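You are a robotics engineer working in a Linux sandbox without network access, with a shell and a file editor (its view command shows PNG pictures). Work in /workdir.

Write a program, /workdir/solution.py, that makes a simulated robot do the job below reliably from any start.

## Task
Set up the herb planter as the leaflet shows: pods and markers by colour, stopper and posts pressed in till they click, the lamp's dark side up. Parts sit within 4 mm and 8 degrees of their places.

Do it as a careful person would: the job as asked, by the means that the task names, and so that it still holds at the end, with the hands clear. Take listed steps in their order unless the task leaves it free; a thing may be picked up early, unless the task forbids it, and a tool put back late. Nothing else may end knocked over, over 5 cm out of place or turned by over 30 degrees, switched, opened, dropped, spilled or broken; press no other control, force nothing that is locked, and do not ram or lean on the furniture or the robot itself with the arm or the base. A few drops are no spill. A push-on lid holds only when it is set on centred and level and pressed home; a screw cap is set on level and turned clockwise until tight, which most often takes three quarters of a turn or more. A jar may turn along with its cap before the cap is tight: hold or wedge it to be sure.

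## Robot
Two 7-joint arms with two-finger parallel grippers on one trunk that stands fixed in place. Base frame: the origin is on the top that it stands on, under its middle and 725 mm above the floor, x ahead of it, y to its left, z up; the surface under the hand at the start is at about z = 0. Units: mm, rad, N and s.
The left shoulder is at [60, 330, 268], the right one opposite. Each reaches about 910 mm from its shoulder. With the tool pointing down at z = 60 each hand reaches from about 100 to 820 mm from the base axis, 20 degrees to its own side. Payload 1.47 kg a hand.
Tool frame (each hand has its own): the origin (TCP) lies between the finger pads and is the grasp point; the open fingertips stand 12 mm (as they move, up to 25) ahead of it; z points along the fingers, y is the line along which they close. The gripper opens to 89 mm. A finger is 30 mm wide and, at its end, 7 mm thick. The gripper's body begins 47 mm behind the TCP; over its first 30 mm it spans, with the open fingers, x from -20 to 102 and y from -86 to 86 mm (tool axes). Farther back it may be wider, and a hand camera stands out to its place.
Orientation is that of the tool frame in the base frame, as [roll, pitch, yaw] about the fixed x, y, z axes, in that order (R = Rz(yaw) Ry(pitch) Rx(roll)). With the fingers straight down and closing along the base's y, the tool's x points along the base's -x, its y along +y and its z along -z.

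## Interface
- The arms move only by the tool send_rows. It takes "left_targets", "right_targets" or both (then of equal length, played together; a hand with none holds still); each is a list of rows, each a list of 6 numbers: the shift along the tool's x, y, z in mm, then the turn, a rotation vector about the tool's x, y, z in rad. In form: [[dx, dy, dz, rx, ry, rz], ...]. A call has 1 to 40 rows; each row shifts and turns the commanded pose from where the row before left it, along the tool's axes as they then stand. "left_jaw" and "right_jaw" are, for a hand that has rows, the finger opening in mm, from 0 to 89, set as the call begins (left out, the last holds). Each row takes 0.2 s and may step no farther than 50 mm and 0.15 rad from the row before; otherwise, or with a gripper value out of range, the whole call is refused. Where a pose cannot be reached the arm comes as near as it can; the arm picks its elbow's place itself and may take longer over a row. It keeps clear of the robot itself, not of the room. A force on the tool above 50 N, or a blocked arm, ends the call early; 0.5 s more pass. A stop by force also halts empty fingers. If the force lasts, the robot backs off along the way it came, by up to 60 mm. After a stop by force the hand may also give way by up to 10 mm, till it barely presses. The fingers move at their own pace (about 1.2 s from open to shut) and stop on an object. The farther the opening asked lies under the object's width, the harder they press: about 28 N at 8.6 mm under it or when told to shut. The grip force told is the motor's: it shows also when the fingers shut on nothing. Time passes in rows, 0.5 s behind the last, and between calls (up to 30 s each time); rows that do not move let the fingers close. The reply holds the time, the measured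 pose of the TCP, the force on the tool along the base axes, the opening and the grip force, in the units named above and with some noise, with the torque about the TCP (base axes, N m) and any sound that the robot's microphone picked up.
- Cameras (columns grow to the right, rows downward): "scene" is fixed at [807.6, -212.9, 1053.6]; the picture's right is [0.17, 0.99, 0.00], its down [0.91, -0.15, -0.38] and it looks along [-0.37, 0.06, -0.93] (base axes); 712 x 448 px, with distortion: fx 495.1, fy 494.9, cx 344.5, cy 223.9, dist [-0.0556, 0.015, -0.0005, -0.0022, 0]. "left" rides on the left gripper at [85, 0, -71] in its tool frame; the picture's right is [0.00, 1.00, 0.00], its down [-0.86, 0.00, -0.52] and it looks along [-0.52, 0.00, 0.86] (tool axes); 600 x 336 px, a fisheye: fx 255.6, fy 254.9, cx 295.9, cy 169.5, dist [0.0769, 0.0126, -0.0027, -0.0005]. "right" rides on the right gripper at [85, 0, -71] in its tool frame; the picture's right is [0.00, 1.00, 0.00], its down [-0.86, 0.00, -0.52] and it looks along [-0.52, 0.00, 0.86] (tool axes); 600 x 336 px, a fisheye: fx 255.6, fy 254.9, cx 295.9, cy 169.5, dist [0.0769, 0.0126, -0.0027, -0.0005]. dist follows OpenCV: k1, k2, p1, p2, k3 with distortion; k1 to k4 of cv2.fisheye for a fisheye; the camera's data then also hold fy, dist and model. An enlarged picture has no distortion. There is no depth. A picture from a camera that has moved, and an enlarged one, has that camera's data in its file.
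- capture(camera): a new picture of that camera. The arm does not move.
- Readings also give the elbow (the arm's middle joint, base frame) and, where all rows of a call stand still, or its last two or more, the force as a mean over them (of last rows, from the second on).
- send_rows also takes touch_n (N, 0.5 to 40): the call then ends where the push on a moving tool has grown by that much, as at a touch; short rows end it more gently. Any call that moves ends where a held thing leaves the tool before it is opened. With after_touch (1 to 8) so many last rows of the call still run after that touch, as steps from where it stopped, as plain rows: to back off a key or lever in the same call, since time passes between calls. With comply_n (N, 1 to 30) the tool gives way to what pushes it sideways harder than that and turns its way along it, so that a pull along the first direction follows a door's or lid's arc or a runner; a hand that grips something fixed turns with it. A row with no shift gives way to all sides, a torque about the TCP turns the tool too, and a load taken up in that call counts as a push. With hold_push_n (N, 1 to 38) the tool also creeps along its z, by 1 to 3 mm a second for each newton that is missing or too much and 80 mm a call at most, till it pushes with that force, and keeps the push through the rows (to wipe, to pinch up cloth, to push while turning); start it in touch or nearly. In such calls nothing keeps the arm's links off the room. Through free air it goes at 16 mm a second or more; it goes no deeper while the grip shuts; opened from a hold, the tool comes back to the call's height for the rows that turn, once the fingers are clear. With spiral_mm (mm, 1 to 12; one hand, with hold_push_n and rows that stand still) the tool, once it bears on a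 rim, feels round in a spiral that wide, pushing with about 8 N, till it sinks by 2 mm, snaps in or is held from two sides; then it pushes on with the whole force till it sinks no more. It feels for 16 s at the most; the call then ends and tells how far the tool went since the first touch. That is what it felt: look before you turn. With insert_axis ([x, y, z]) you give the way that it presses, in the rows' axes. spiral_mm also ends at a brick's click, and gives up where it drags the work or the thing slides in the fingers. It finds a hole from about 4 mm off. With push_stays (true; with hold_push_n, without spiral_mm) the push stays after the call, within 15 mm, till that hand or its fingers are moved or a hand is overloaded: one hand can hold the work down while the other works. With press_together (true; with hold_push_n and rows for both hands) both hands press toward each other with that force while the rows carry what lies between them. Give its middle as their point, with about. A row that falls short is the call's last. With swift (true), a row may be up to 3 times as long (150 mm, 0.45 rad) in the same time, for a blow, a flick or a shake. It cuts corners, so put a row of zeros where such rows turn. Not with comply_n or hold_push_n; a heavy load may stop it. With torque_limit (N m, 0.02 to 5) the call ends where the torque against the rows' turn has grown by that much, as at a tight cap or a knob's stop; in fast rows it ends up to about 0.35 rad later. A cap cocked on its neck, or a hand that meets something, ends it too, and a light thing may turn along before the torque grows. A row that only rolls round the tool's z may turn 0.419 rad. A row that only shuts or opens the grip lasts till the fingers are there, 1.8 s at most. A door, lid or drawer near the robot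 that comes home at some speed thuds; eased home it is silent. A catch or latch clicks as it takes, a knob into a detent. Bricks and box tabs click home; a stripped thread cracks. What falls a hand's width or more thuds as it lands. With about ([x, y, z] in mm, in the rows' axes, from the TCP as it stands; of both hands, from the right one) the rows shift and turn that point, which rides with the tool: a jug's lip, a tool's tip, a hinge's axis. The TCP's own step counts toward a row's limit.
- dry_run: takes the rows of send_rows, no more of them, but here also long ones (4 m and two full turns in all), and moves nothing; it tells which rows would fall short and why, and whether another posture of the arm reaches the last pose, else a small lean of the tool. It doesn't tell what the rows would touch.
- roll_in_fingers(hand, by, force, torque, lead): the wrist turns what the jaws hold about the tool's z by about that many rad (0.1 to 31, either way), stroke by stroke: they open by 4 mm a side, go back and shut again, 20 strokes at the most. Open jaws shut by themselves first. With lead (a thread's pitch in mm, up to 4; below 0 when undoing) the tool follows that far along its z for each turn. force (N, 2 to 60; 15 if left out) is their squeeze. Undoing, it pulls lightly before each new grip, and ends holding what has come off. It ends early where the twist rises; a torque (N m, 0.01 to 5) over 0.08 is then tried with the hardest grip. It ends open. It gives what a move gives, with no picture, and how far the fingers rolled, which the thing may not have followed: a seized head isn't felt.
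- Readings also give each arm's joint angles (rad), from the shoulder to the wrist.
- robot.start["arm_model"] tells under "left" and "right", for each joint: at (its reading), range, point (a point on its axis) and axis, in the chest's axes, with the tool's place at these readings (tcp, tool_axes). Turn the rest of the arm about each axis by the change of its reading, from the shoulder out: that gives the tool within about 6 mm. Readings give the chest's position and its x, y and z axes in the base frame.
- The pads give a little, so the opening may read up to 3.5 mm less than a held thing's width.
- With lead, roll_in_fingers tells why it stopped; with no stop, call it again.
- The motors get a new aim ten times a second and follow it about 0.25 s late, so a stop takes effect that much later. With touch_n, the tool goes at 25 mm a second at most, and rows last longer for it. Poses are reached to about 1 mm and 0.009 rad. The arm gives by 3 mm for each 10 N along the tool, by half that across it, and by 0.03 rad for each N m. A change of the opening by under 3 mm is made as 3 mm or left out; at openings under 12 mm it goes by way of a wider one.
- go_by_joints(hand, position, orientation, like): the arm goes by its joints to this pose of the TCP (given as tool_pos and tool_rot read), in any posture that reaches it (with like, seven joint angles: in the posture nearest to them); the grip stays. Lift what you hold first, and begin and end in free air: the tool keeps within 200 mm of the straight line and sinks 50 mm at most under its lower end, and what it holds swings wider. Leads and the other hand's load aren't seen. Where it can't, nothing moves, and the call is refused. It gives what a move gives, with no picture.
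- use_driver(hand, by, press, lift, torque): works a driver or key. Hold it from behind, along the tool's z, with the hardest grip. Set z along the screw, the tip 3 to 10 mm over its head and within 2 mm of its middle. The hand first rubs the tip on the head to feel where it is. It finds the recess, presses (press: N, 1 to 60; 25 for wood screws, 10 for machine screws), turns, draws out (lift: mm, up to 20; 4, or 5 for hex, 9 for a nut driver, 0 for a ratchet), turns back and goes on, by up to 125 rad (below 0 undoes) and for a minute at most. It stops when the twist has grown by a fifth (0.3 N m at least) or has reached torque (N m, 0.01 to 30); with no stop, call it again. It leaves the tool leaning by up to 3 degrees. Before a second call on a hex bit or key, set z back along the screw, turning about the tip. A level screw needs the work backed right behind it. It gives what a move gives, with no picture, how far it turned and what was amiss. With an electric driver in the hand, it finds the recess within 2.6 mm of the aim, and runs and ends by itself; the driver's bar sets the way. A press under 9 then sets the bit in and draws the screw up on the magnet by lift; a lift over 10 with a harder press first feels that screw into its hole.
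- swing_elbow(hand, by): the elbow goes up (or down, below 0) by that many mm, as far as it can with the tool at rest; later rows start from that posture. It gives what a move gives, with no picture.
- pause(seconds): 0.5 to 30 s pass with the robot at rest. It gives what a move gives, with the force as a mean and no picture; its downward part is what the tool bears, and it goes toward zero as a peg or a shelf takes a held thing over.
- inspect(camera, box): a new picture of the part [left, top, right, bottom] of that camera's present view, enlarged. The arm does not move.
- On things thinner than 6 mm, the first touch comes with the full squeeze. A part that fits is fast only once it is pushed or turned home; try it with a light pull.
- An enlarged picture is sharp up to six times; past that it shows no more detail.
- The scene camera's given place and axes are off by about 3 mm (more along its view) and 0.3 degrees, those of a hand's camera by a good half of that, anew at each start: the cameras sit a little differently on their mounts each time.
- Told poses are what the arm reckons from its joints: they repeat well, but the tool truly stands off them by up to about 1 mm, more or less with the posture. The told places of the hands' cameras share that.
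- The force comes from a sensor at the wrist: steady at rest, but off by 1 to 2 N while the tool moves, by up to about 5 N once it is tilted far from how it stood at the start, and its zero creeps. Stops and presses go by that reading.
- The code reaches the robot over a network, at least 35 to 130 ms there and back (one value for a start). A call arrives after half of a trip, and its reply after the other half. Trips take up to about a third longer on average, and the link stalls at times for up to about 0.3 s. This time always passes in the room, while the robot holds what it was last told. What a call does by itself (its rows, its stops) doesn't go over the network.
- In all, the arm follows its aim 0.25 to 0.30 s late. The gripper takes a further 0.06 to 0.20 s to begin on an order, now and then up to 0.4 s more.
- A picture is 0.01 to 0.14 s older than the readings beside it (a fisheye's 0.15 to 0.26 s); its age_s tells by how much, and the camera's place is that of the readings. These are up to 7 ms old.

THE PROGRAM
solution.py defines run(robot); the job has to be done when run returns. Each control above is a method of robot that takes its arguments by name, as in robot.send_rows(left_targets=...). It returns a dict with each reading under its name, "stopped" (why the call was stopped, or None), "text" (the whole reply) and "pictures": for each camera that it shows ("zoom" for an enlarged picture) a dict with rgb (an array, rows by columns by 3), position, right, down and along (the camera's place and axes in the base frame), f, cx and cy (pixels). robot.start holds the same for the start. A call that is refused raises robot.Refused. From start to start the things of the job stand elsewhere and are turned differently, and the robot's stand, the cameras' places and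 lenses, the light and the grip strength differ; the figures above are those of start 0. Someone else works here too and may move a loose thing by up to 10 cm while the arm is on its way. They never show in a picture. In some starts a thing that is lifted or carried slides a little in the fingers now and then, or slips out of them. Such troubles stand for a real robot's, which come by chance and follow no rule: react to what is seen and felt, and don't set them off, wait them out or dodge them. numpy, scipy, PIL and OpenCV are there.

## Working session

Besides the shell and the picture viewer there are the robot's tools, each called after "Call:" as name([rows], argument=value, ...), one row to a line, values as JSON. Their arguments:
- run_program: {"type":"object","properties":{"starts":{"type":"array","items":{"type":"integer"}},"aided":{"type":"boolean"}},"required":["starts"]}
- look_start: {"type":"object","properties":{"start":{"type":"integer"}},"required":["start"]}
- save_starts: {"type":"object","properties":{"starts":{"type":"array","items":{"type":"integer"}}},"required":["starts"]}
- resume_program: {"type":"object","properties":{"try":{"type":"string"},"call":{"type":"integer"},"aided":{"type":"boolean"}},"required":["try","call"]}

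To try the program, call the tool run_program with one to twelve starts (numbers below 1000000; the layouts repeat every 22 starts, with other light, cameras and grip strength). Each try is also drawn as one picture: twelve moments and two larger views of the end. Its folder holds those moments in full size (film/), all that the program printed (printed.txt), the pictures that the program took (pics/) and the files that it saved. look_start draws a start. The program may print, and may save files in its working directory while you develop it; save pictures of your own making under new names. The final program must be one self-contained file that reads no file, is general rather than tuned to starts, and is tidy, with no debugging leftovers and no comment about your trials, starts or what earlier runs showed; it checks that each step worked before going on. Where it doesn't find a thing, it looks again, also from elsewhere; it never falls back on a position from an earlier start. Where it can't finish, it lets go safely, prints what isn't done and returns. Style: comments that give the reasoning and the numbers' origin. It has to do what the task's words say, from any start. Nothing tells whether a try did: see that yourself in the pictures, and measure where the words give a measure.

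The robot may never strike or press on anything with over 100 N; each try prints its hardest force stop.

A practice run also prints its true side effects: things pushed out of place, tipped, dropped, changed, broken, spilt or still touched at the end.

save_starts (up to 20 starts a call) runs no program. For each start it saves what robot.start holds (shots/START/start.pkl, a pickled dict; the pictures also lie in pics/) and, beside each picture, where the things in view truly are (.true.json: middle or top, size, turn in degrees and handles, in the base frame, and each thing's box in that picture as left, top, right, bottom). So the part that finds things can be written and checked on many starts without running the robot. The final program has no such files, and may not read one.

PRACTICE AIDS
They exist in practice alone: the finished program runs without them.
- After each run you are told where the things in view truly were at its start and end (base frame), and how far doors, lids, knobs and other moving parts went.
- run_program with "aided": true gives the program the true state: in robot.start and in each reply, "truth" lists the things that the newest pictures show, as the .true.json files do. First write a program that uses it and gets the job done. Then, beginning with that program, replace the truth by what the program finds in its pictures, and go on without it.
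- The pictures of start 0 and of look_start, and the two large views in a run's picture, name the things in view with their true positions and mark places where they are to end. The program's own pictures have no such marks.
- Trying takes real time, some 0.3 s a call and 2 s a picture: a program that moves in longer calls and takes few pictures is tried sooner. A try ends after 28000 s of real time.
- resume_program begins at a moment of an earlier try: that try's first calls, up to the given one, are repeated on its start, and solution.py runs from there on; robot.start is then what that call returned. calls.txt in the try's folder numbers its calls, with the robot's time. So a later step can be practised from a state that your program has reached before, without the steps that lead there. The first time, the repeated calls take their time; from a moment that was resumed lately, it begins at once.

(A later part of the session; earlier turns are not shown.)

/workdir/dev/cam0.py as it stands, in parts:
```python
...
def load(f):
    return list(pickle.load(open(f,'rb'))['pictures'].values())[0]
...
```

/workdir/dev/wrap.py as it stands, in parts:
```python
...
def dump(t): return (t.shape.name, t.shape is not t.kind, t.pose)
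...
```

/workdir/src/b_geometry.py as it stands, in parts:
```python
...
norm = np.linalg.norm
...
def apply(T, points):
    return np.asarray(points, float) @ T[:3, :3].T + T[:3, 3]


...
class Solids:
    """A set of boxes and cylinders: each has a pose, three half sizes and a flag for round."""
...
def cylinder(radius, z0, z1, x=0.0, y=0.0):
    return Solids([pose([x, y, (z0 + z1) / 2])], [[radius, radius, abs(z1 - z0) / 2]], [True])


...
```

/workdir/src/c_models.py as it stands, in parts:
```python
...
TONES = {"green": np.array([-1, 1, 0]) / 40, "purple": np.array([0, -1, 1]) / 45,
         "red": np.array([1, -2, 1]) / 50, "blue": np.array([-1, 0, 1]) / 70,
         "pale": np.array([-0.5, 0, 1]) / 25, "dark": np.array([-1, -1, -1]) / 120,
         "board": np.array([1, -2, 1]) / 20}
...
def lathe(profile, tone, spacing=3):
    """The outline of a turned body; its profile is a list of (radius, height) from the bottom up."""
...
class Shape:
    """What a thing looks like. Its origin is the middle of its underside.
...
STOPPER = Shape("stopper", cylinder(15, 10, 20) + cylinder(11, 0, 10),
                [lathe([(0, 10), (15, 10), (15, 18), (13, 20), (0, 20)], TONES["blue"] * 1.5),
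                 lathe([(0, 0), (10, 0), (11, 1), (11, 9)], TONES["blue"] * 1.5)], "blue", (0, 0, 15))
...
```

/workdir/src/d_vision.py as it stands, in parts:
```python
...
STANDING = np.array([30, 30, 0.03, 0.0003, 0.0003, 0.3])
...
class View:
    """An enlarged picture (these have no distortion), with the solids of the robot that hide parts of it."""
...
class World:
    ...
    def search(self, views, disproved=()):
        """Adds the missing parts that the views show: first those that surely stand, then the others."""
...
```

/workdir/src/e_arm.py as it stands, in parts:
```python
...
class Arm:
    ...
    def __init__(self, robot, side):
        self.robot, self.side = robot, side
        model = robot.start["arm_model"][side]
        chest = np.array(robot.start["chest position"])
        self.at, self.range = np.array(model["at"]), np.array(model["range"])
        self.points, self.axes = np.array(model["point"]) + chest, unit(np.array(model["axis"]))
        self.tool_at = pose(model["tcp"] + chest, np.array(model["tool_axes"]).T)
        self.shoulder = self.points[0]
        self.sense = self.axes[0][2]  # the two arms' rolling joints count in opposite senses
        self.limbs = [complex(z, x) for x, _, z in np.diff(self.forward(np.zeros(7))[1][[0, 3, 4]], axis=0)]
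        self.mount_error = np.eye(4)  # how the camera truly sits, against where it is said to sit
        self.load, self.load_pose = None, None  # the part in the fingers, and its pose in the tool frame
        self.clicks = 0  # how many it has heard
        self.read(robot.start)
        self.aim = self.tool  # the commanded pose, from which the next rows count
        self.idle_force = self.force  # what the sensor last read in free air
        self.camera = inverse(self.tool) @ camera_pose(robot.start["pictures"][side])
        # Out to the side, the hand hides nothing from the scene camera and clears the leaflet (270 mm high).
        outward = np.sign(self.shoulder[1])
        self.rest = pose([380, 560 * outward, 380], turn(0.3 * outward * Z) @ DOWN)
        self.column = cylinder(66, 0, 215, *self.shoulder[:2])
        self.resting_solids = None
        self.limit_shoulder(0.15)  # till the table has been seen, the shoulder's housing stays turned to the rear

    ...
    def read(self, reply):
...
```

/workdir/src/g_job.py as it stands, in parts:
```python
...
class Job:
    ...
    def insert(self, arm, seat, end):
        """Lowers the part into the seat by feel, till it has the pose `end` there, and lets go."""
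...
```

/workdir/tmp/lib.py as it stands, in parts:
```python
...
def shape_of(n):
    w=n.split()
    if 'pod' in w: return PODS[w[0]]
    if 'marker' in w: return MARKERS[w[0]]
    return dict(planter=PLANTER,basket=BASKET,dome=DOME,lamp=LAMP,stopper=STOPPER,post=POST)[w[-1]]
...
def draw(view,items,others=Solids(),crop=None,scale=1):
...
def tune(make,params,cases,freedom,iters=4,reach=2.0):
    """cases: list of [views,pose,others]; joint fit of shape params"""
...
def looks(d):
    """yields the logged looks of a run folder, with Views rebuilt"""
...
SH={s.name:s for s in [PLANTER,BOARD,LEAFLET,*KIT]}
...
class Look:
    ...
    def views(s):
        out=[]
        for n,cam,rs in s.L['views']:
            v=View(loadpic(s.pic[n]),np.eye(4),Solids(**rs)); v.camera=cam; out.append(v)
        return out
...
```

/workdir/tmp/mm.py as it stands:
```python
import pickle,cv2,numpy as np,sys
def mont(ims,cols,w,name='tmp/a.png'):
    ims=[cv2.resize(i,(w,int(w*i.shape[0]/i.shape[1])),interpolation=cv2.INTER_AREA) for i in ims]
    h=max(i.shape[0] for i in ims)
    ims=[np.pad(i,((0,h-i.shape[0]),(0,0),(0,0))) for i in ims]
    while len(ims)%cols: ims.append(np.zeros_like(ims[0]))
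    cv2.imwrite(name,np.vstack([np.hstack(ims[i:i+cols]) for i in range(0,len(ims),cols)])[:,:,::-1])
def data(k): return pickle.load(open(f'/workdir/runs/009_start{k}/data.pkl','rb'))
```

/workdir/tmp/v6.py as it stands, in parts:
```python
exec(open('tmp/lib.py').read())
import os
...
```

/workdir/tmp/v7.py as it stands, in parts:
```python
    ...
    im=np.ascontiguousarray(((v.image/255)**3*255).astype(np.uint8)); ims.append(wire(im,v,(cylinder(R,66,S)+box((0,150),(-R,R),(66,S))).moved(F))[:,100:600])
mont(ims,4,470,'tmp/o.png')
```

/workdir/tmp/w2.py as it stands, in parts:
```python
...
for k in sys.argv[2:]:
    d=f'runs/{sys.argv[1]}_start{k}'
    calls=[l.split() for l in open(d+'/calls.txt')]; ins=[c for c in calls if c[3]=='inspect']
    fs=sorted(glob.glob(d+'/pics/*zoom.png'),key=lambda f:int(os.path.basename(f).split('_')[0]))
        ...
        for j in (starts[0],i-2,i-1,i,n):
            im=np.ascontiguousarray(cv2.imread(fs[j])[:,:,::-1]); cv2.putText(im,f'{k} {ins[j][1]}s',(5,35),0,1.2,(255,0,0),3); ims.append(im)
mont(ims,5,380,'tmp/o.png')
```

```bash
cd /workdir && for d in runs/*; do if [ -f $d/looks.pkl ] && ls $d/pics/*zoom.png >/dev/null 2>&1; then echo -n "${d#runs/} "; fi; done; echo; python3 - <<'E'
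import glob,re
n=0
for f in sorted(glob.glob('/workdir/runs/*/log.txt')):
    r=f.split('/')[-2]
    if int(r[:3])<25: continue
    kind=None
    for l in open(f):
        if '=====' in l: kind=l.split('===== ')[1].strip()
        m=re.search(r' load (\S+) change (\S+)',l)
        if m:
            n+=1
            if float(m.group(2))>1.5: print(r[:3],r[9:],kind,l.strip()[:150])
print(n)
E
```

```text
033_start0 033_start10 033_start3 033_start7 034_start10 034_start3 034_start7 036_start241 037_start241 038_start221 038_start223 038_start224 038_start228 038_start230 038_start234 038_start237 038_start239 038_start240 038_start241 
025 132 basket 754 962s load s0.81/61 change 1.53 was T[ 0. -0.1 1.1] tilt 90/90 now T[ 0.5 -0.1 -0.4] tilt 90/90
025 132 basket 864 1096s load s0.93/52 change 1.55 was T[-0.2 0.2 1.1] tilt 90/90 now T[ 0.1 0.3 -0.4] tilt 90/90
025 137 green pod 146 185s load s0.75/68 change 3.14 was T[ 0.2 -0.4 3.3] tilt 0/0 now T[ 0.1 -0.6 0.2] tilt 0/0
025 150 basket 141 201s load s0.73/84 change 1.81 was T[ 0.4 -0.3 0.4] tilt 90/90 now T[ 0.2 -0.4 -1.1] tilt 91/90
025 150 dome 359 484s load s0.37/61 change 13.49 was T[ 1.4 -1.4 -9.9] tilt 0/3 now T[ 1.4 -1.4 -23.4] tilt 0/3
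025 150 dome 362 487s load s0.46/73 change 13.64 was T[ 1.6 -0.9 -22.5] tilt 0/3 now T[ 1.5 -0.8 -36.1] tilt 0/3
025 152 post 534 669s load s0.86/55 change 5.97 was T[0.2 0.9 5.2] tilt 0/0 now T[-0.2 0.7 -0.6] tilt 1/0
025 152 lamp 581 717s load s0.94/120 change 3.08 was T[-0.4 1. 3. ] tilt 0/0 dyaw 0.2 now T[-0.6 1. -0.1] tilt 0/0 dyaw 0.3
027 156 basket 190 250s load s0.77/100 change 2.00 was T[-0.4 3.2 1.1] tilt 0/3 now T[-0.4 3.3 -0.5] tilt 1/3
027 168 basket 166 243s load s0.69/84 change 1.59 was T[-1.9 2. -2.2] tilt 0/1 now T[-1.9 2. -0.8] tilt 1/1
027 168 post 601 812s load s0.79/53 change 11.98 was T[-0. 0.1 11.9] tilt 0/0 now T[ 0. -0.3 0. ] tilt 1/0
027 172 basket 138 194s load s0.78/86 change 1.54 was T[-0.1 0.9 1.6] tilt 90/89 now T[-0.2 0.9 0.1] tilt 90/89
028 161 post 485 609s load s0.81/52 change 6.35 was T[-0.6 -0.2 5. ] tilt 0/1 now T[-1.2 -0.5 -0.9] tilt 1/1
028 177 dome 322 409s load s0.84/43 change 2.13 was T[ 0. 0. -0.2] tilt 0/1 now T[-0.1 0.1 -0.4] tilt 4/1
028 181 stopper 396 512s load s0.56/33 change 2.55 was T[0.8 0.7 0.4] tilt 0/0 now T[ 1.5 -0.5 0.6] tilt 5/0
028 191 post 458 594s load s0.81/54 change 16.54 was T[-0.2 -0.8 15.9] tilt 0/0 now T[-0.3 -0.7 -0.6] tilt 0/0
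028 196 lamp 555 674s load s0.93/106 change 3.53 was T[-0.3 -0.4 4.2] tilt 0/0 dyaw 0.2 now T[-0.2 -0.4 1.2] tilt 0/0 dyaw 0.3
028 197 dome 235 312s load s0.91/63 change 2.23 was T[ 0.8 0.3 -0.6] tilt 0/1 now T[ 0.4 0.2 -0.5] tilt 3/1
028 197 green marker 374 512s load s0.73/70 change 3.03 was T[ 0.1 -0.2 2.2] tilt 0/0 dyaw -0.2 now T[ 0.1 -0. -0.8] tilt 0/0 dyaw -0.2
028 197 purple marker 398 548s load s0.77/69 change 3.03 was T[-0.1 0.5 3.1] tilt 0/0 dyaw 0.3 now T[-0. 0.6 0.1] tilt 0/0 dyaw 0.3
029 200 basket 163 236s load s0.77/100 change 2.32 was T[-0.4 0. 0.5] tilt 0/3 now T[-0.2 0.5 -1. ] tilt 1/3
029 200 purple marker 422 554s load s0.72/73 change 6.11 was T[-0.6 1.1 4.2] tilt 0/1 dyaw -179.9 now T[-0.7 0.8 -1.8] tilt 0/1 dyaw -179.9
029 200 stopper 474 614s load s0.45/34 change 3.02 was T[-0.8 -0.1 -0.4] tilt 0/0 now T[-0.8 -0.1 -3.4] tilt 0/0
029 201 purple pod 165 219s load s0.75/69 change 1.94 was T[-0.6 -0.7 2.3] tilt 0/0 now T[-0.6 -0.8 0.4] tilt 0/0
029 202 green marker 325 422s load s0.71/71 change 4.53 was T[-0. -0.5 4.3] tilt 0/0 dyaw -179.9 now T[-0. -0.3 -0.2] tilt 0/0 dyaw -179.9
029 204 green marker 323 427s load s0.75/72 change 4.52 was T[-0.4 1.1 4.1] tilt 0/0 dyaw 0.2 now T[-0.6 1. -0.4] tilt 0/0 dyaw 0.2
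029 216 basket 128 181s load s0.68/86 change 1.77 was T[-0.4 -0.3 0.8] tilt 90/91 now T[-0.4 -0.5 -0.7] tilt 91/91
032 0 green marker 97 139s load s0.64/42 change 9.87 was T[-0.2 0.4 -0.6] tilt 78/77 dyaw 0.5 now T[ 1.1 1.1 -4.9] tilt 70/77 dyaw 0.7
032 10 green marker 119 147s load s0.81/35 change 10.03 was T[0.6 0.4 0.4] tilt 0/0 dyaw -179.3 now T[ 0.5 -4.1 1. ] tilt 8/0 dyaw -179.3
032 10 green marker 322 435s load s0.82/42 change 2.73 was T[0.4 0.7 0.7] tilt 78/78 dyaw -179.4 now T[ 0.7 0.6 -0.6] tilt 76/78 dyaw -179.2
032 10 purple marker 367 490s load s0.81/32 change 2.54 was T[ 0.7 1.5 -0.1] tilt 0/0 dyaw -179.3 now T[ 0.7 0.3 -0.1] tilt 2/0 dyaw -179.2
032 10 red marker 445 583s load s0.77/40 change 2.73 was T[-0.1 1. -0.5] tilt 0/0 dyaw -179.4 now T[-0.1 -0.3 -0.4] tilt 2/0 dyaw -179.4
032 3 None 69 92s load s0.79/50 change 11.43 was T[-0.1 -0.2 -0.1] tilt 78/78 dyaw -177.8 now T[ 1.3 -1.2 -5. ] tilt 69/78 dyaw -178.2
032 7 None 72 96s load s0.69/54 change 12.32 was T[-0.4 -0. -0.3] tilt 78/78 dyaw -177.8 now T[ 1.6 0.1 -5.5] tilt 68/78 dyaw -178.0
032 7 green marker 125 154s load s0.68/45 change 12.06 was T[-0.4 0.2 0.7] tilt 0/0 dyaw -179.6 now T[-0.3 -5.1 1.5] tilt 10/0 dyaw -179.6
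033 10 green marker 153 192s load s0.82/42 change 3.57 was T[0.6 0.4 0.9] tilt 78/78 dyaw -178.9 now T[ 1.1 0.4 -0.7] tilt 75/78 dyaw -178.9
033 10 purple marker 199 246s load s0.79/35 change 9.94 was T[ 0.3 0.4 -0.3] tilt 0/0 dyaw -179.4 now T[ 0.2 -4. 0.2] tilt 8/0 dyaw -179.4
033 10 purple marker 266 342s load s0.83/41 change 8.52 was T[-0.2 -3.4 -0.5] tilt 0/8 dyaw -179.3 now T[-0.1 0.4 -0.5] tilt 7/8 dyaw -179.3
033 10 red marker 386 496s load s0.76/29 change 1.68 was T[-0.2 0.7 -0.9] tilt 0/0 dyaw -179.7 now T[-0.1 1.6 -0.9] tilt 1/0 dyaw -179.7
033 3 None 72 95s load s0.73/54 change 11.33 was T[ 0.5 0.5 -0.5] tilt 78/78 dyaw -178.8 now T[ 1.4 1.9 -5.4] tilt 69/78 dyaw -178.9
033 3 green marker 121 148s load s0.82/45 change 11.40 was T[0.4 0.3 0.3] tilt 0/0 dyaw -179.2 now T[ 0.6 -4.9 1. ] tilt 9/0 dyaw -179.3
033 7 None 70 92s load s0.71/54 change 12.34 was T[-0.9 0.2 0.2] tilt 78/78 dyaw -179.8 now T[-0.1 -1.6 -5. ] tilt 68/78 dyaw -179.7
033 7 green marker 122 149s load s0.71/46 change 12.25 was T[0.2 0.4 0.4] tilt 0/0 dyaw -179.6 now T[ 0.2 -5.1 1.2] tilt 10/0 dyaw -179.6
033 7 green marker 156 196s load s0.75/54 change 15.25 was T[-0.3 0.7 6.3] tilt 0/4 dyaw -179.5 now T[-0.4 -6.2 7.4] tilt 12/4 dyaw -179.5
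033 7 purple marker 353 434s load s0.64/49 change 13.68 was T[ 0.1 -0.4 0.2] tilt 0/0 dyaw -179.6 now T[ 0.1 -6.4 -3.3] tilt 10/0 dyaw -179.7
033 7 purple marker 441 558s load s0.93/63 change 5.83 was T[-0.3 0.9 3.6] tilt 90/86 dyaw -179.8 now T[0.4 0.8 0.4] tilt 86/86 dyaw -179.9
033 7 purple marker 543 698s load s0.76/70 change 3.02 was T[0.1 0.9 3.4] tilt 0/1 dyaw 0.2 now T[0.2 0.9 0.4] tilt 0/1 dyaw 0.2
033 7 red marker 620 788s load s0.63/46 change 12.03 was T[-0.5 0.2 0.7] tilt 0/0 dyaw -179.7 now T[-0.4 -5.1 1.5] tilt 9/0 dyaw -179.7
038 223 post 546 686s load s0.81/54 change 17.84 was T[102.7 40.1 85.5] tilt 0/0 now T[102.4 40.2 67.7] tilt 0/0
038 223 post 590 735s load s0.81/51 change 1.87 was T[-0.8 0.4 1.1] tilt 0/0 now T[-0.9 0.4 -0.7] tilt 0/0
038 224 stopper 413 504s load s0.57/33 change 4.08 was T[-0.5 1.3 1.4] tilt 0/0 now T[ 0.6 -0.6 1.6] tilt 9/0
038 237 basket 166 221s load s0.80/42 change 2.58 was T[ 0.2 -0.5 0.2] tilt 0/2 now T[ 1. -0.8 0.1] tilt 4/2
1049
```

```bash
cd /workdir && cat > tmp/x1.py <<'E'
exec(open('tmp/lib.py').read())
C=[]
for d in sorted(glob.glob('runs/03[348]_*')):
    prev=None
    for l in looks(d):
        if l.tag=='load':
            a=[x for x in l.L['arms'] if x[2] is not None][0]; v=l.views()[0]; k=l.fits[0].kind
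            t=[t for t in l.truth if shape_of(t['name']) is k]; T=a[1]@a[2]; t=min(t,key=lambda t:norm(apply(T,k.middle)-t['centre'])) if t else None
            v.image=v.image.astype(np.float16)
            C.append(dict(run=d[5:8]+d[14:],n=l.n,kind=k.name,T=T,tool=a[1],view=vars(v)|dict(robot_solids=vars(v.robot_solids)),truth=t,found=l.fits[0].pose))
pickle.dump(C,open('tmp/loads.pkl','wb')); print(len(C))
E
python3 tmp/x1.py; cat > tmp/x2.py <<'E'
exec(open('tmp/lib.py').read())
def cases():
    C=pickle.load(open('tmp/loads.pkl','rb'))
    for c in C:
        v=View.__new__(View); v.__dict__=c['view']; v.image=v.image.astype(np.float32); v.robot_solids=Solids(**v.robot_solids); c['view']=v; c['kind']=SH[c['kind']]
    return C
if sys.argv[0].endswith('x2.py'):
    ims=[]
    for c in cases():
        if c['kind'] is STOPPER and c['run'][:3]=='038':
            im=draw(c['view'],[(STOPPER,c['T'])],crop=(apply(c['T'],STOPPER.middle),26),scale=2); cv2.putText(im,c['run'],(5,25),0,.8,(255,0,0),2); ims.append(im)
    mont(ims,5,380,'tmp/o.png')
E
python3 tmp/x2.py; ls -la tmp/loads.pkl
```

```text
224
-rw-r--r-- 1 agent agent 484648703 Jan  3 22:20 tmp/loads.pkl
```

View /workdir/tmp/o.png

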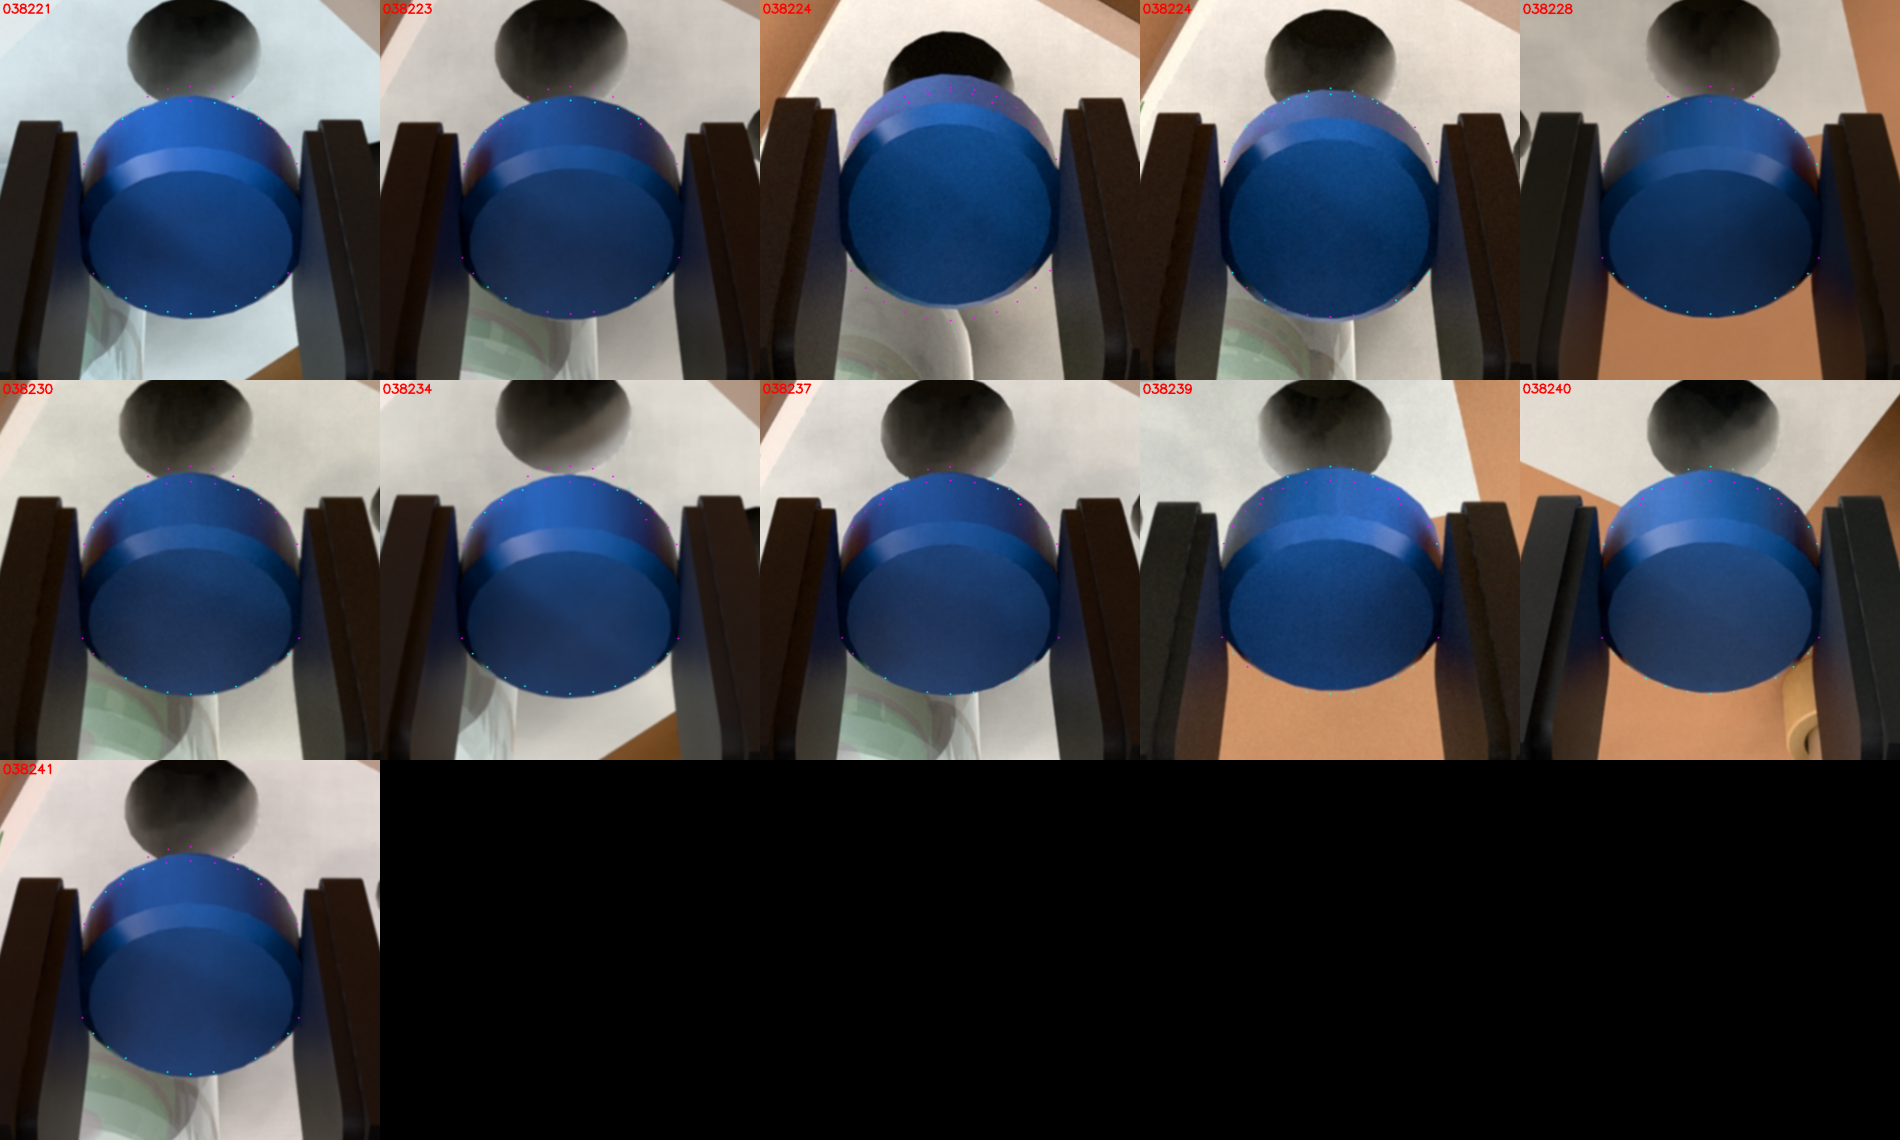

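```bash
cd /workdir && python3 - <<'E'
import glob,re
n=0
for f in sorted(glob.glob('/workdir/runs/*/log.txt')):
    r=f.split('/')[-2]
    if int(r[:3])<18: continue
    t=open(f).read(); m=re.search(r'===== stopper(.*?)===== post',t,re.S)
    if m:
        p=re.search(r'plan (\w+) (\S+) \[.*?\] \[(.*?)\]',m.group(1))
        if p and float(p.group(3).split()[2])>-.99:
            print(r,p.groups()); 
            for l in m.group(1).split('\n'):
                if re.search(' (measure|last|load|down|press|fingerpress|spiral|grip) ',l): print('    ',l[:140])
print('--- true turns')
for f in sorted(glob.glob('/workdir/runs/*/log.txt')):
    r=f.split('/')[-2]; kind=None; first=False
    for l in open(f):
        if '=====' in l: kind=l.split('===== ')[1].strip()
        if ' grip ' in l: first=True
        m=re.search(r' load \S+ change \S+ was T\[(.*?)\] tilt (\d+)/(\d+)',l)
        if m and first:
            first=False; n+=1
            if abs(int(m.group(2))-int(m.group(3)))>3 and max(abs(float(x)) for x in m.group(1).split())<30: print(r[:3],r[9:],kind,l.strip()[:150])
print(n)
E
```

```text
025_start137 ('left', '1.09', ' 0.08 -0.24 -0.97')
     395 485s measure stopper s0.91/34 moved [-2.03 0.4 -0. ] T[ 0.2 -0.7 -0. ] tilt 0/0
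     402 492s last s0.71/40 [ 0.13 -0.28 0.08]
     403 494s grip 29.70 27.90 [-0.3 0.7 0.4]
     407 500s load s0.49/33 change 0.24 was T[ 0.2 -0.2 -0.4] tilt 0/0 now T[ 0.3 -0.4 -0.5] tilt 0/0
     413 507s down 0.00 0.99 True [-0.3 0.5 0.9] T[-0.3 -1.1 0.2] tilt 0/0
     429 519s press -0.37 [-0.3 0.3 0.8] T[ 0.4 -0.8 0. ] tilt 0/0
025_start148 ('left', '1.05', ' 0.04 -0.26 -0.97')
     445 566s measure stopper s0.88/34 moved [ 1.23 0.95 -0. ] T[ 0.1 0.1 -0. ] tilt 0/0
     452 573s last s0.77/39 [-0.01 -0.27 0.08]
     453 574s grip 29.60 27.80 [0.2 0. 0.6]
     457 581s load s0.54/33 change 0.20 was T[ 0.2 -0. -0.1] tilt 0/0 now T[ 0.2 -0.2 -0.2] tilt 0/0
     462 587s down 0.00 0.92 True [ 0.1 -0.5 0.8] T[0.7 0.2 0.4] tilt 1/0
     485 605s press -0.24 [-0.1 0. 1.4] T[0. 0.1 0.2] tilt 1/0
027_start156 ('left', '1.09', ' 0.04 -0.26 -0.97')
     477 612s measure stopper s0.87/34 moved [ 2.09 -0.15 -0. ] T[ 0.5 0.5 -0. ] tilt 0/0
     481 617s last s0.77/39 [-0.24 -0.52 0.1 ]
     482 619s grip 29.70 27.80 [0. 0.2 0.5]
     486 624s load s0.50/31 change 0.34 was T[-0.2 0.4 0.2] tilt 0/0 now T[-0.1 0.2 0. ] tilt 0/0
     489 628s down 0.00 0.74 True [0. 0.5 0.8] T[ 0.3 -0.6 0.1] tilt 0/0
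     505 641s press -0.34 [ 1. -0.3 2.4] T[-0. -0.3 0.1] tilt 0/0
027_start158 ('left', '1.04', ' 0.06 -0.25 -0.97')
     384 482s measure stopper s0.88/34 moved [-0.75 1.1 -0. ] T[-0. -0.3 -0. ] tilt 0/0
     391 489s last s0.75/40 [ 0.27 -0.15 0.15]
     392 491s grip 29.60 27.90 [-0.1 -0.1 0.7]
     397 497s load s0.52/33 change 0.17 was T[ 0.4 -0.2 -0.3] tilt 0/0 now T[ 0.4 -0.3 -0.4] tilt 0/0
     401 502s down 0.00 0.64 True [-0.5 0.3 1.4] T[ 0.4 -0.3 0.2] tilt 0/0
     425 521s press -0.88 [ 1.2 -0.5 1.8] T[-0. 0. -0.3] tilt 0/0
028_start161 ('left', '1.04', ' 0.09 -0.24 -0.97')
     426 546s measure stopper s0.92/34 moved [-1.08 0.44 -0. ] T[-0.7 0.4 -0. ] tilt 0/0
     430 551s last s0.72/40 [-0.02 -0.72 0.04]
     431 552s grip 30.00 28.10 [-0.6 0.4 0.7]
     435 559s load s0.50/33 change 0.35 was T[-0.1 0.6 -0.3] tilt 0/0 now T[ 0. 0.3 -0.5] tilt 0/0
     441 566s down 0.00 0.94 True [-0.3 0.5 1.5] T[-0.2 -0.5 0.3] tilt 1/0
     464 583s press -0.53 [-0.3 -0.1 1.5] T[ 0.6 -0.5 -0.1] tilt 0/0
028_start181 ('left', '1.09', ' 0.04 -0.26 -0.97')
     386 498s measure stopper s0.89/34 moved [ 0.1 1.67 -0. ] T[ 0.7 0. -0. ] tilt 0/0
     391 505s last s0.74/39 [-0.26 -0.73 0.03]
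     392 506s grip 29.60 27.60 [ 0. -0.2 0.4]
     396 512s load s0.56/33 change 2.55 was T[0.8 0.7 0.4] tilt 0/0 now T[ 1.5 -0.5 0.6] tilt 5/0
     402 518s down 0.00 2.09 True [-1. 0.4 2.5] T[ 0.8 -0.6 0.4] tilt 1/4
     418 532s press -0.21 [-0.8 -0.2 1.6] T[ 1.5 -0.5 0.2] tilt 1/0
028_start192 ('left', '1.06', ' 0.03 -0.26 -0.97')
     421 555s measure stopper s0.88/34 moved [-1.06 1.72 -0. ] T[ 0.4 0.2 -0. ] tilt 0/0
     428 562s last s0.73/39 [ 0.03 -0.47 0.07]
     429 563s grip 29.60 27.70 [-0.3 -0.2 0. ]
     433 569s load s0.52/31 change 0.07 was T[ 0.7 -0.8 0.3] tilt 0/1 now T[ 0.7 -0.8 0.4] tilt 0/1
     439 576s down 0.00 0.46 True [-0.4 -0.3 0.6] T[ 1.4 -0.6 -0.7] tilt 0/1
     456 590s press -0.47 [-0.3 -1.2 1.1] T[ 1.3 -0.1 0.3] tilt 0/0
029_start200 ('left', '1.10', ' 0.01 -0.26 -0.97')
     464 601s measure stopper s0.86/34 moved [-1.58 0.97 -0. ] T[-0.3 0. -0. ] tilt 0/0
     469 606s last s0.75/40 [-0.11 -0.58 0.05]
     470 608s grip 30.00 27.90 [-0.4 0. 0.4]
     474 614s load s0.45/34 change 3.02 was T[-0.8 -0.1 -0.4] tilt 0/0 now T[-0.8 -0.1 -3.4] tilt 0/0
     480 621s down 0.00 -1.87 True [-0.8 -0.1 1. ] T[ 0.1 -0.5 -2.5] tilt 0/0
     507 642s press -3.26 [ 2.2 -3.4 0.8] T[-0.2 -0.3 -2.8] tilt 1/0
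029_start202 ('left', '1.05', ' 0.04 -0.26 -0.97')
     392 498s measure stopper s0.91/34 moved [-0.77 -0.27 -0. ] T[-0.1 -1. -0. ] tilt 0/0
     398 504s last s0.73/39 [ 0.04 -0.36 0.06]
     399 506s grip 29.30 27.90 [0. 1. 0.4]
     403 512s load s0.50/31 change 0.32 was T[ 0.4 -0.1 -0.4] tilt 0/1 now T[ 0.5 -0.3 -0.5] tilt 1/1
     409 519s down 0.00 1.04 True [-0.3 1.4 1.6] T[ 0. -0.3 0.4] tilt 0/0
     435 540s press -0.21 [-0.2 0.1 1.5] T[-0.4 -1. 0.2] tilt 1/0
031_start227 ('left', '1.01', ' 0.05 -0.25 -0.97')
     402 503s measure stopper s0.93/34 moved [-1.32 0.93 -0. ] T[-0.5 0. -0. ] tilt 0/0
     406 507s last s0.74/39 [-0.39 -0.36 0.1 ]
     407 509s grip 29.70 27.80 [0.4 0.3 0.3]
     411 515s load s0.44/33 change 0.35 was T[-0.1 -0.2 0. ] tilt 0/0 now T[ 0. -0.5 -0.2] tilt 0/0
     416 521s down 0.00 0.76 True [0.1 0.6 1.2] T[-0.4 -0.6 0.1] tilt 0/0
     434 535s press -0.44 [0.5 0.2 1.1] T[ 0.3 -0.3 -0.1] tilt 0/0
038_start224 ('left', '1.06', ' 0.02 -0.26 -0.97')
     401 488s measure stopper s0.89/34 moved [ 0.11 1.12 -0. ] T[ 0.2 1.2 -0. ] tilt 0/0
     408 496s last s0.74/39 [-0.32 -0.35 0.12]
     409 497s grip 29.50 27.80 [0.3 0.3 0.3]
     413 504s load s0.57/33 change 4.08 was T[-0.5 1.3 1.4] tilt 0/0 now T[ 0.6 -0.6 1.6] tilt 9/0
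     416 507s load s0.59/33 change 0.10 was T[ 1. -0.8 2.2] tilt 0/8 now T[ 1. -0.8 2.2] tilt 0/8
     422 513s down 0.00 4.06 True [-0.8 -0.9 0.5] T[ 1.6 -0.5 1.5] tilt 0/8
     423 514s again down 3.96 True [-0.9 -0.6 1.1]
     431 537s spiral 3.05 [ 1.4 -0.3 1.2] [-0.58 2.59 3.05]
     458 558s press 1.55 [-0.2 -3.1 -0.2] T[1. 0.1 2. ] tilt 0/0
--- true turns
016 110 basket 163 221s load s0.75/49 change 1.81 was T[ 0.9 -1.4 0.6] tilt 0/4 now T[ 1. -1.5 -1.2] tilt 0/4
016 112 stopper 568 711s load s0.24/34 change 0.10 was T[-0.3 0.6 0.2] tilt 0/7 now T[-0.2 0.5 0.2] tilt 0/7
021 121 dome 349 455s load s0.72/65 change 0.42 was T[ 0.3 0.7 -1.3] tilt 0/5 now T[-0.1 0.5 -1.2] tilt 0/5
023 126 basket 126 172s load s0.49/104 change 0.44 was T[-0.4 0.5 0.5] tilt 0/4 now T[-0.1 0.5 0.2] tilt 0/4
023 126 dome 318 408s load s0.67/65 change 0.31 was T[-0. -0.8 4.9] tilt 0/180 now T[ 0.1 -0.7 4.7] tilt 0/180
024 127 stopper 1019 1222s load s0.49/34 change 0.12 was T[ 0.2 0.5 -6. ] tilt 0/176 now T[ 0.3 0.5 -6. ] tilt 0/176
024 127 stopper 1124 1324s load s0.45/34 change 0.15 was T[ 0. 0.2 -6. ] tilt 0/179 now T[ 0.2 0.2 -6.1] tilt 0/179
024 127 stopper 1227 1424s load s0.45/34 change 0.17 was T[ 0.2 0. -6.5] tilt 0/177 now T[ 0.3 0.1 -6.6] tilt 0/177
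024 127 stopper 1331 1524s load s0.45/34 change 0.16 was T[-0.2 -0. -5.8] tilt 0/179 now T[-0. 0. -5.9] tilt 0/179
024 127 stopper 1431 1623s load s0.47/33 change 3.07 was T[ 0.4 -0.6 -3.8] tilt 0/178 now T[ 0.5 -0.6 -6.9] tilt 0/178
024 127 stopper 1533 1723s load s0.39/34 change 0.21 was T[ 0.1 -0.1 -5.8] tilt 0/176 now T[ 0.2 0. -6. ] tilt 0/176
024 127 stopper 1639 1828s load s0.45/34 change 0.28 was T[-0. -0.3 -5.8] tilt 0/178 now T[ 0.1 -0.1 -6. ] tilt 0/178
025 143 dome 295 390s load s0.74/69 change 0.23 was T[ 0.3 -0.1 -0.5] tilt 0/5 now T[ 0.2 -0.1 -0.5] tilt 0/5
025 150 basket 171 245s load s0.79/102 change 0.66 was T[-1. 0.4 0.9] tilt 0/4 now T[-1.1 0.1 1. ] tilt 1/4
033 7 green marker 278 344s load s0.37/68 change 1.03 was T[ 0.2 1.7 -24. ] tilt 0/179 dyaw -9.7 now T[ 0.5 1.2 -23.9] tilt 1/179 dyaw -9.7
033 7 purple marker 441 558s load s0.93/63 change 5.83 was T[-0.3 0.9 3.6] tilt 90/86 dyaw -179.8 now T[0.4 0.8 0.4] tilt 86/86 dyaw -179.9
034 7 None 67 85s load s0.94/59 change 1.19 was T[ 0.4 0.7 -3.7] tilt 78/82 dyaw 0.7 now T[ 0.5 0.9 -3.2] tilt 79/82 dyaw 0.7
1535
```

```bash
cd /workdir && cat > tmp/x3.py <<'E'
exec(open('tmp/lib.py').read())
cs={}; ims=[]
for d in sorted(glob.glob('runs/03[38]_*')):
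    m=None
    for l in looks(d):
        if l.fits and l.fits[0].kind is STOPPER:
            vs=l.views(); cs.setdefault(l.tag,[]).append([vs,l.fits[0].pose,Solids()])
            if l.tag=='measure': m=vs
            if l.tag=='last': cs.setdefault('both',[]).append([vs+m,l.fits[0].pose,Solids()])
            if d[-3:] in('224','221') and l.tag!='load':
                ims.append(draw(vs[0],[(STOPPER,l.fits[0].pose)],crop=(l.fits[0].middle,22),scale=3))
mont(ims,3,600,'tmp/o.png')
def make(R,z0,z1,r,z2): return Shape('stopper',cylinder(15,10,20),[lathe([(0,z0),(R,z0),(R,z1),(r,z2),(0,z2)],TONES['blue']*1.5)],'blue')
for tag in ('both','last','check'): tune(make,dict(R=15,z0=9.5,z1=18,r=13,z2=20),cs[tag],STANDING)
t=json.load(open(glob.glob('shots/0/pics/*scene.true.json')[0])); print([x for x in (t['things'] if isinstance(t,dict) else t) if 'stopper' in x['name']])
E
python3 tmp/x3.py
```

```text
stopper 10 share [0.86 0.9  0.92] R=14.88±0.05 z0=7.48±0.22 z1=17.83±0.20 r=12.63±1.26 z2=20.14±1.18
stopper 10 share [0.83 0.86 0.91] R=14.74±0.19 z0=7.52±1.19 z1=18.01±1.07 r=13.05±1.07 z2=19.97±1.21
stopper 10 share [0.8  0.85 0.89] R=14.73±0.14 z0=8.52±1.35 z1=18.86±1.27 r=13.00±1.83 z2=20.00±1.83
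[{'name': 'filler stopper', 'centre': [230.0, -53.0, 22.0], 'size': [30.0, 30.0, 20.0], 'yaw': 135.0, 'tilt': 0, 'foot_top_z': [12.0, 32.0], 'box': [364, 146, 376, 160]}]
```

View /workdir/tmp/o.png

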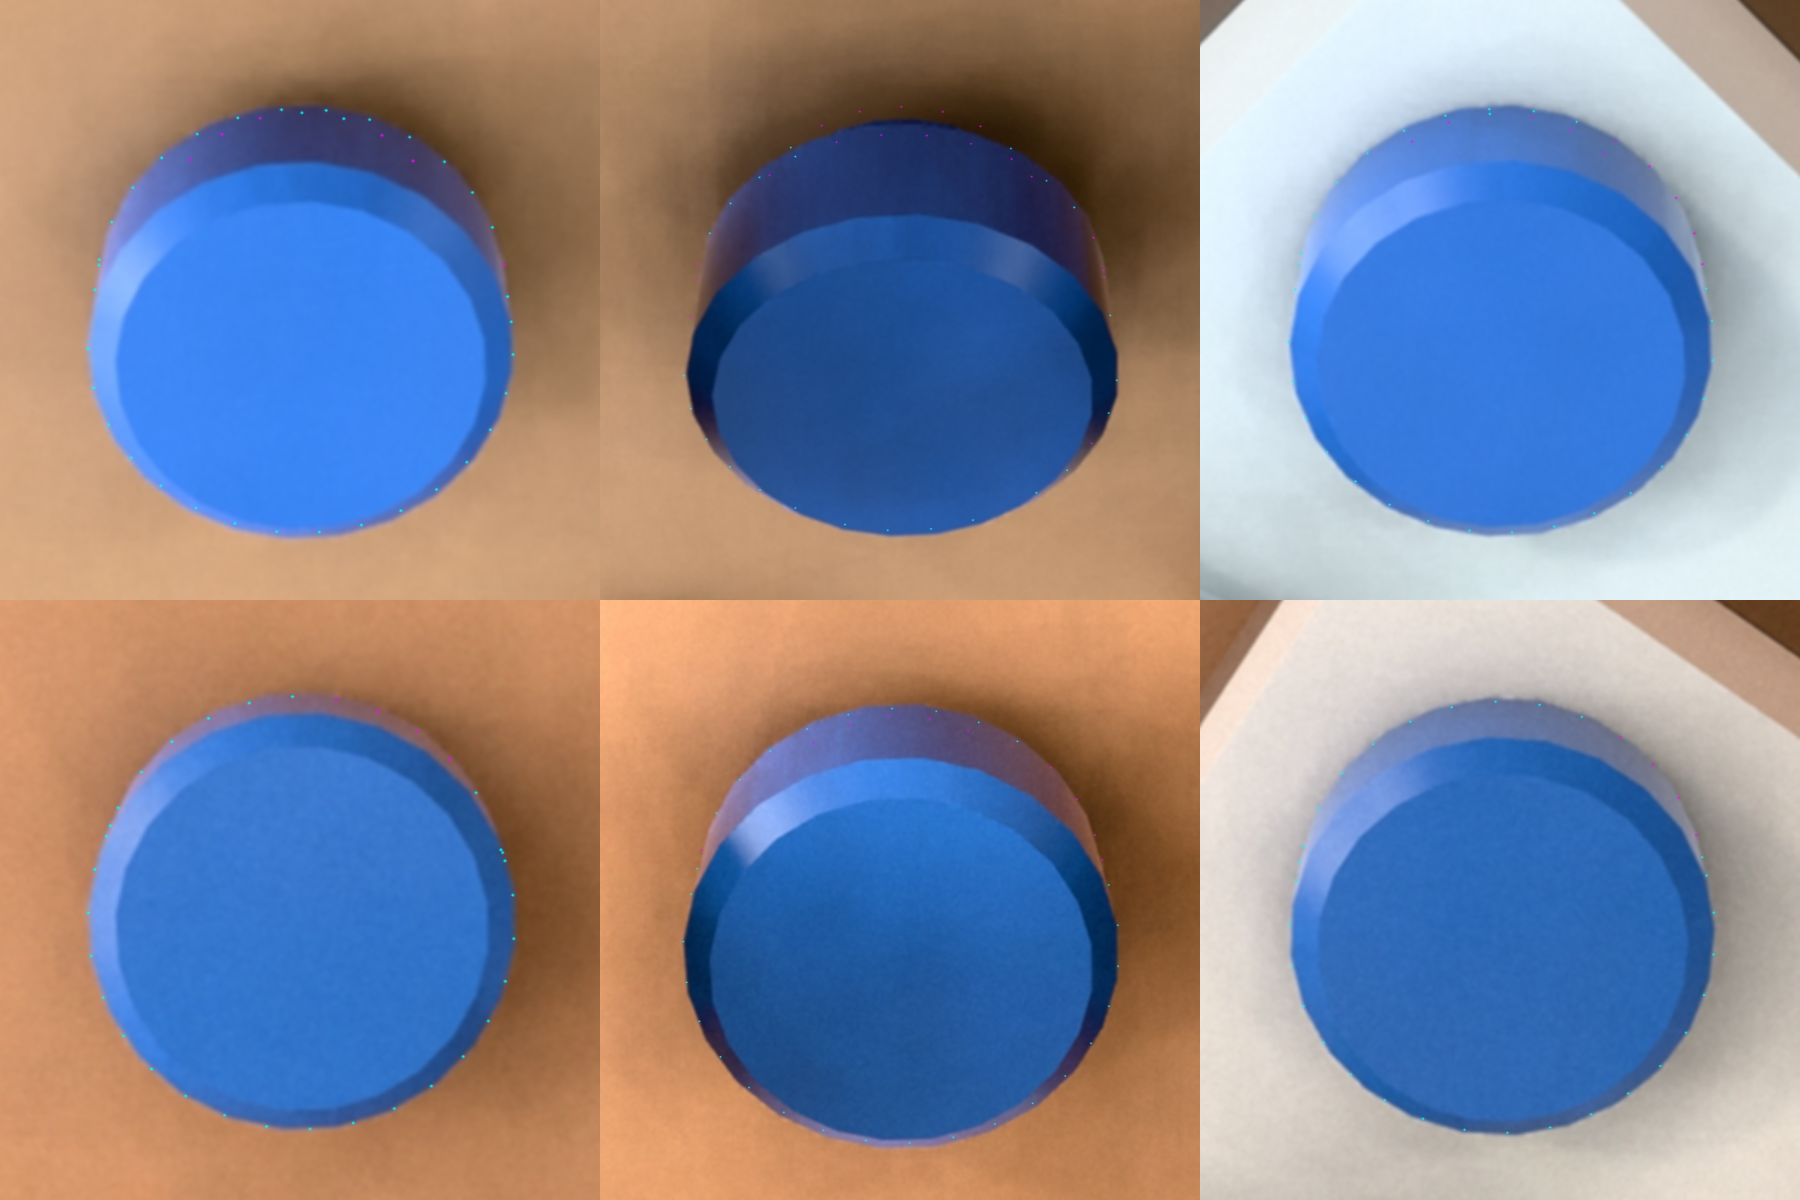

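```bash
cd /workdir && cat > tmp/w3.py <<'E'
import glob,os,json,cv2,numpy as np,sys
sys.path.insert(0,'tmp'); from mm import *
ims=[]
for a in sys.argv[2:]:
    k,w=a.split(':'); d=f'runs/{sys.argv[1]}_start{k}'
    calls=[l.split() for l in open(d+'/calls.txt')]; ins=[c for c in calls if c[3]=='inspect']
    fs=sorted(glob.glob(d+'/pics/*zoom.png'),key=lambda f:int(os.path.basename(f).split('_')[0]))
    pos=np.array([json.load(open(f[:-4]+'.json'))['position'] for f in fs]); scene=np.linalg.norm(pos-pos[0],axis=1)<1
    i=[i for i in range(1,len(fs)) if scene[i] and not scene[i-1]][int(w)]
    n=next(j for j in range(i,len(fs)) if not scene[j])
    print(k,' '.join(f'{c[0]}:{c[1]}{c[3][0]}' for c in calls[int(ins[i-4][0])-1:int(ins[n+3][0])]))
    for j in [*range(i-6,i),*range(n,n+6)]:
        im=np.ascontiguousarray(cv2.imread(fs[j])[:,:,::-1]); cv2.putText(im,f'{k} {ins[j][1]}s',(5,35),0,1.2,(255,0,0),3); ims.append(im)
mont(ims,6,320,'tmp/o.png')
E
python3 tmp/w3.py 040 262:1 264:1
```

```text
262 294:356.1i 295:357.6s 296:358.8s 297:363.4s 298:364.6p 299:364.7i 300:364.9i 301:365.9s 302:366.7s 303:367.5s 304:368.4s 305:370.7s 306:371.9p 307:372.0i 308:373.4s 309:374.6p 310:379.6s 311:379.7i 312:379.8i 313:379.9i 314:380.0i 315:380.1i 316:380.2i 317:380.3i 318:385.7s 319:386.9p 320:387.0i 321:387.3i 322:388.6s 323:389.4s 324:392.4s 325:393.5p 326:393.6i 327:394.8s 328:396.2s 329:397.9s 330:400.4g 331:401.5g 332:402.7p 333:402.8i
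264 163:206.1i 164:207.8s 165:209.0p 166:209.0i 167:209.3i 168:210.5s 169:211.3s 170:212.2s 171:213.0s 172:214.8s 173:216.0s 174:217.2p 175:234.4s 176:235.2s 177:236.1s 178:236.9s 179:237.7s 180:238.6s 181:239.4s 182:240.6s 183:241.8p 184:241.8i 185:243.3s 186:244.5p 187:250.3s 188:250.4i 189:250.5i 190:250.6i 191:250.6i 192:250.7i 193:250.8i 194:250.9i 195:250.9i 196:251.0i 197:251.1i 198:258.2s 199:259.4p 200:259.4i 201:259.8i 202:261.0s 203:261.9s 204:263.9s 205:265.1s 206:266.3p 207:281.0s 208:281.8s 209:283.0p 210:283.1i 211:284.3s 212:285.8s 213:286.9p 214:287.0i
```

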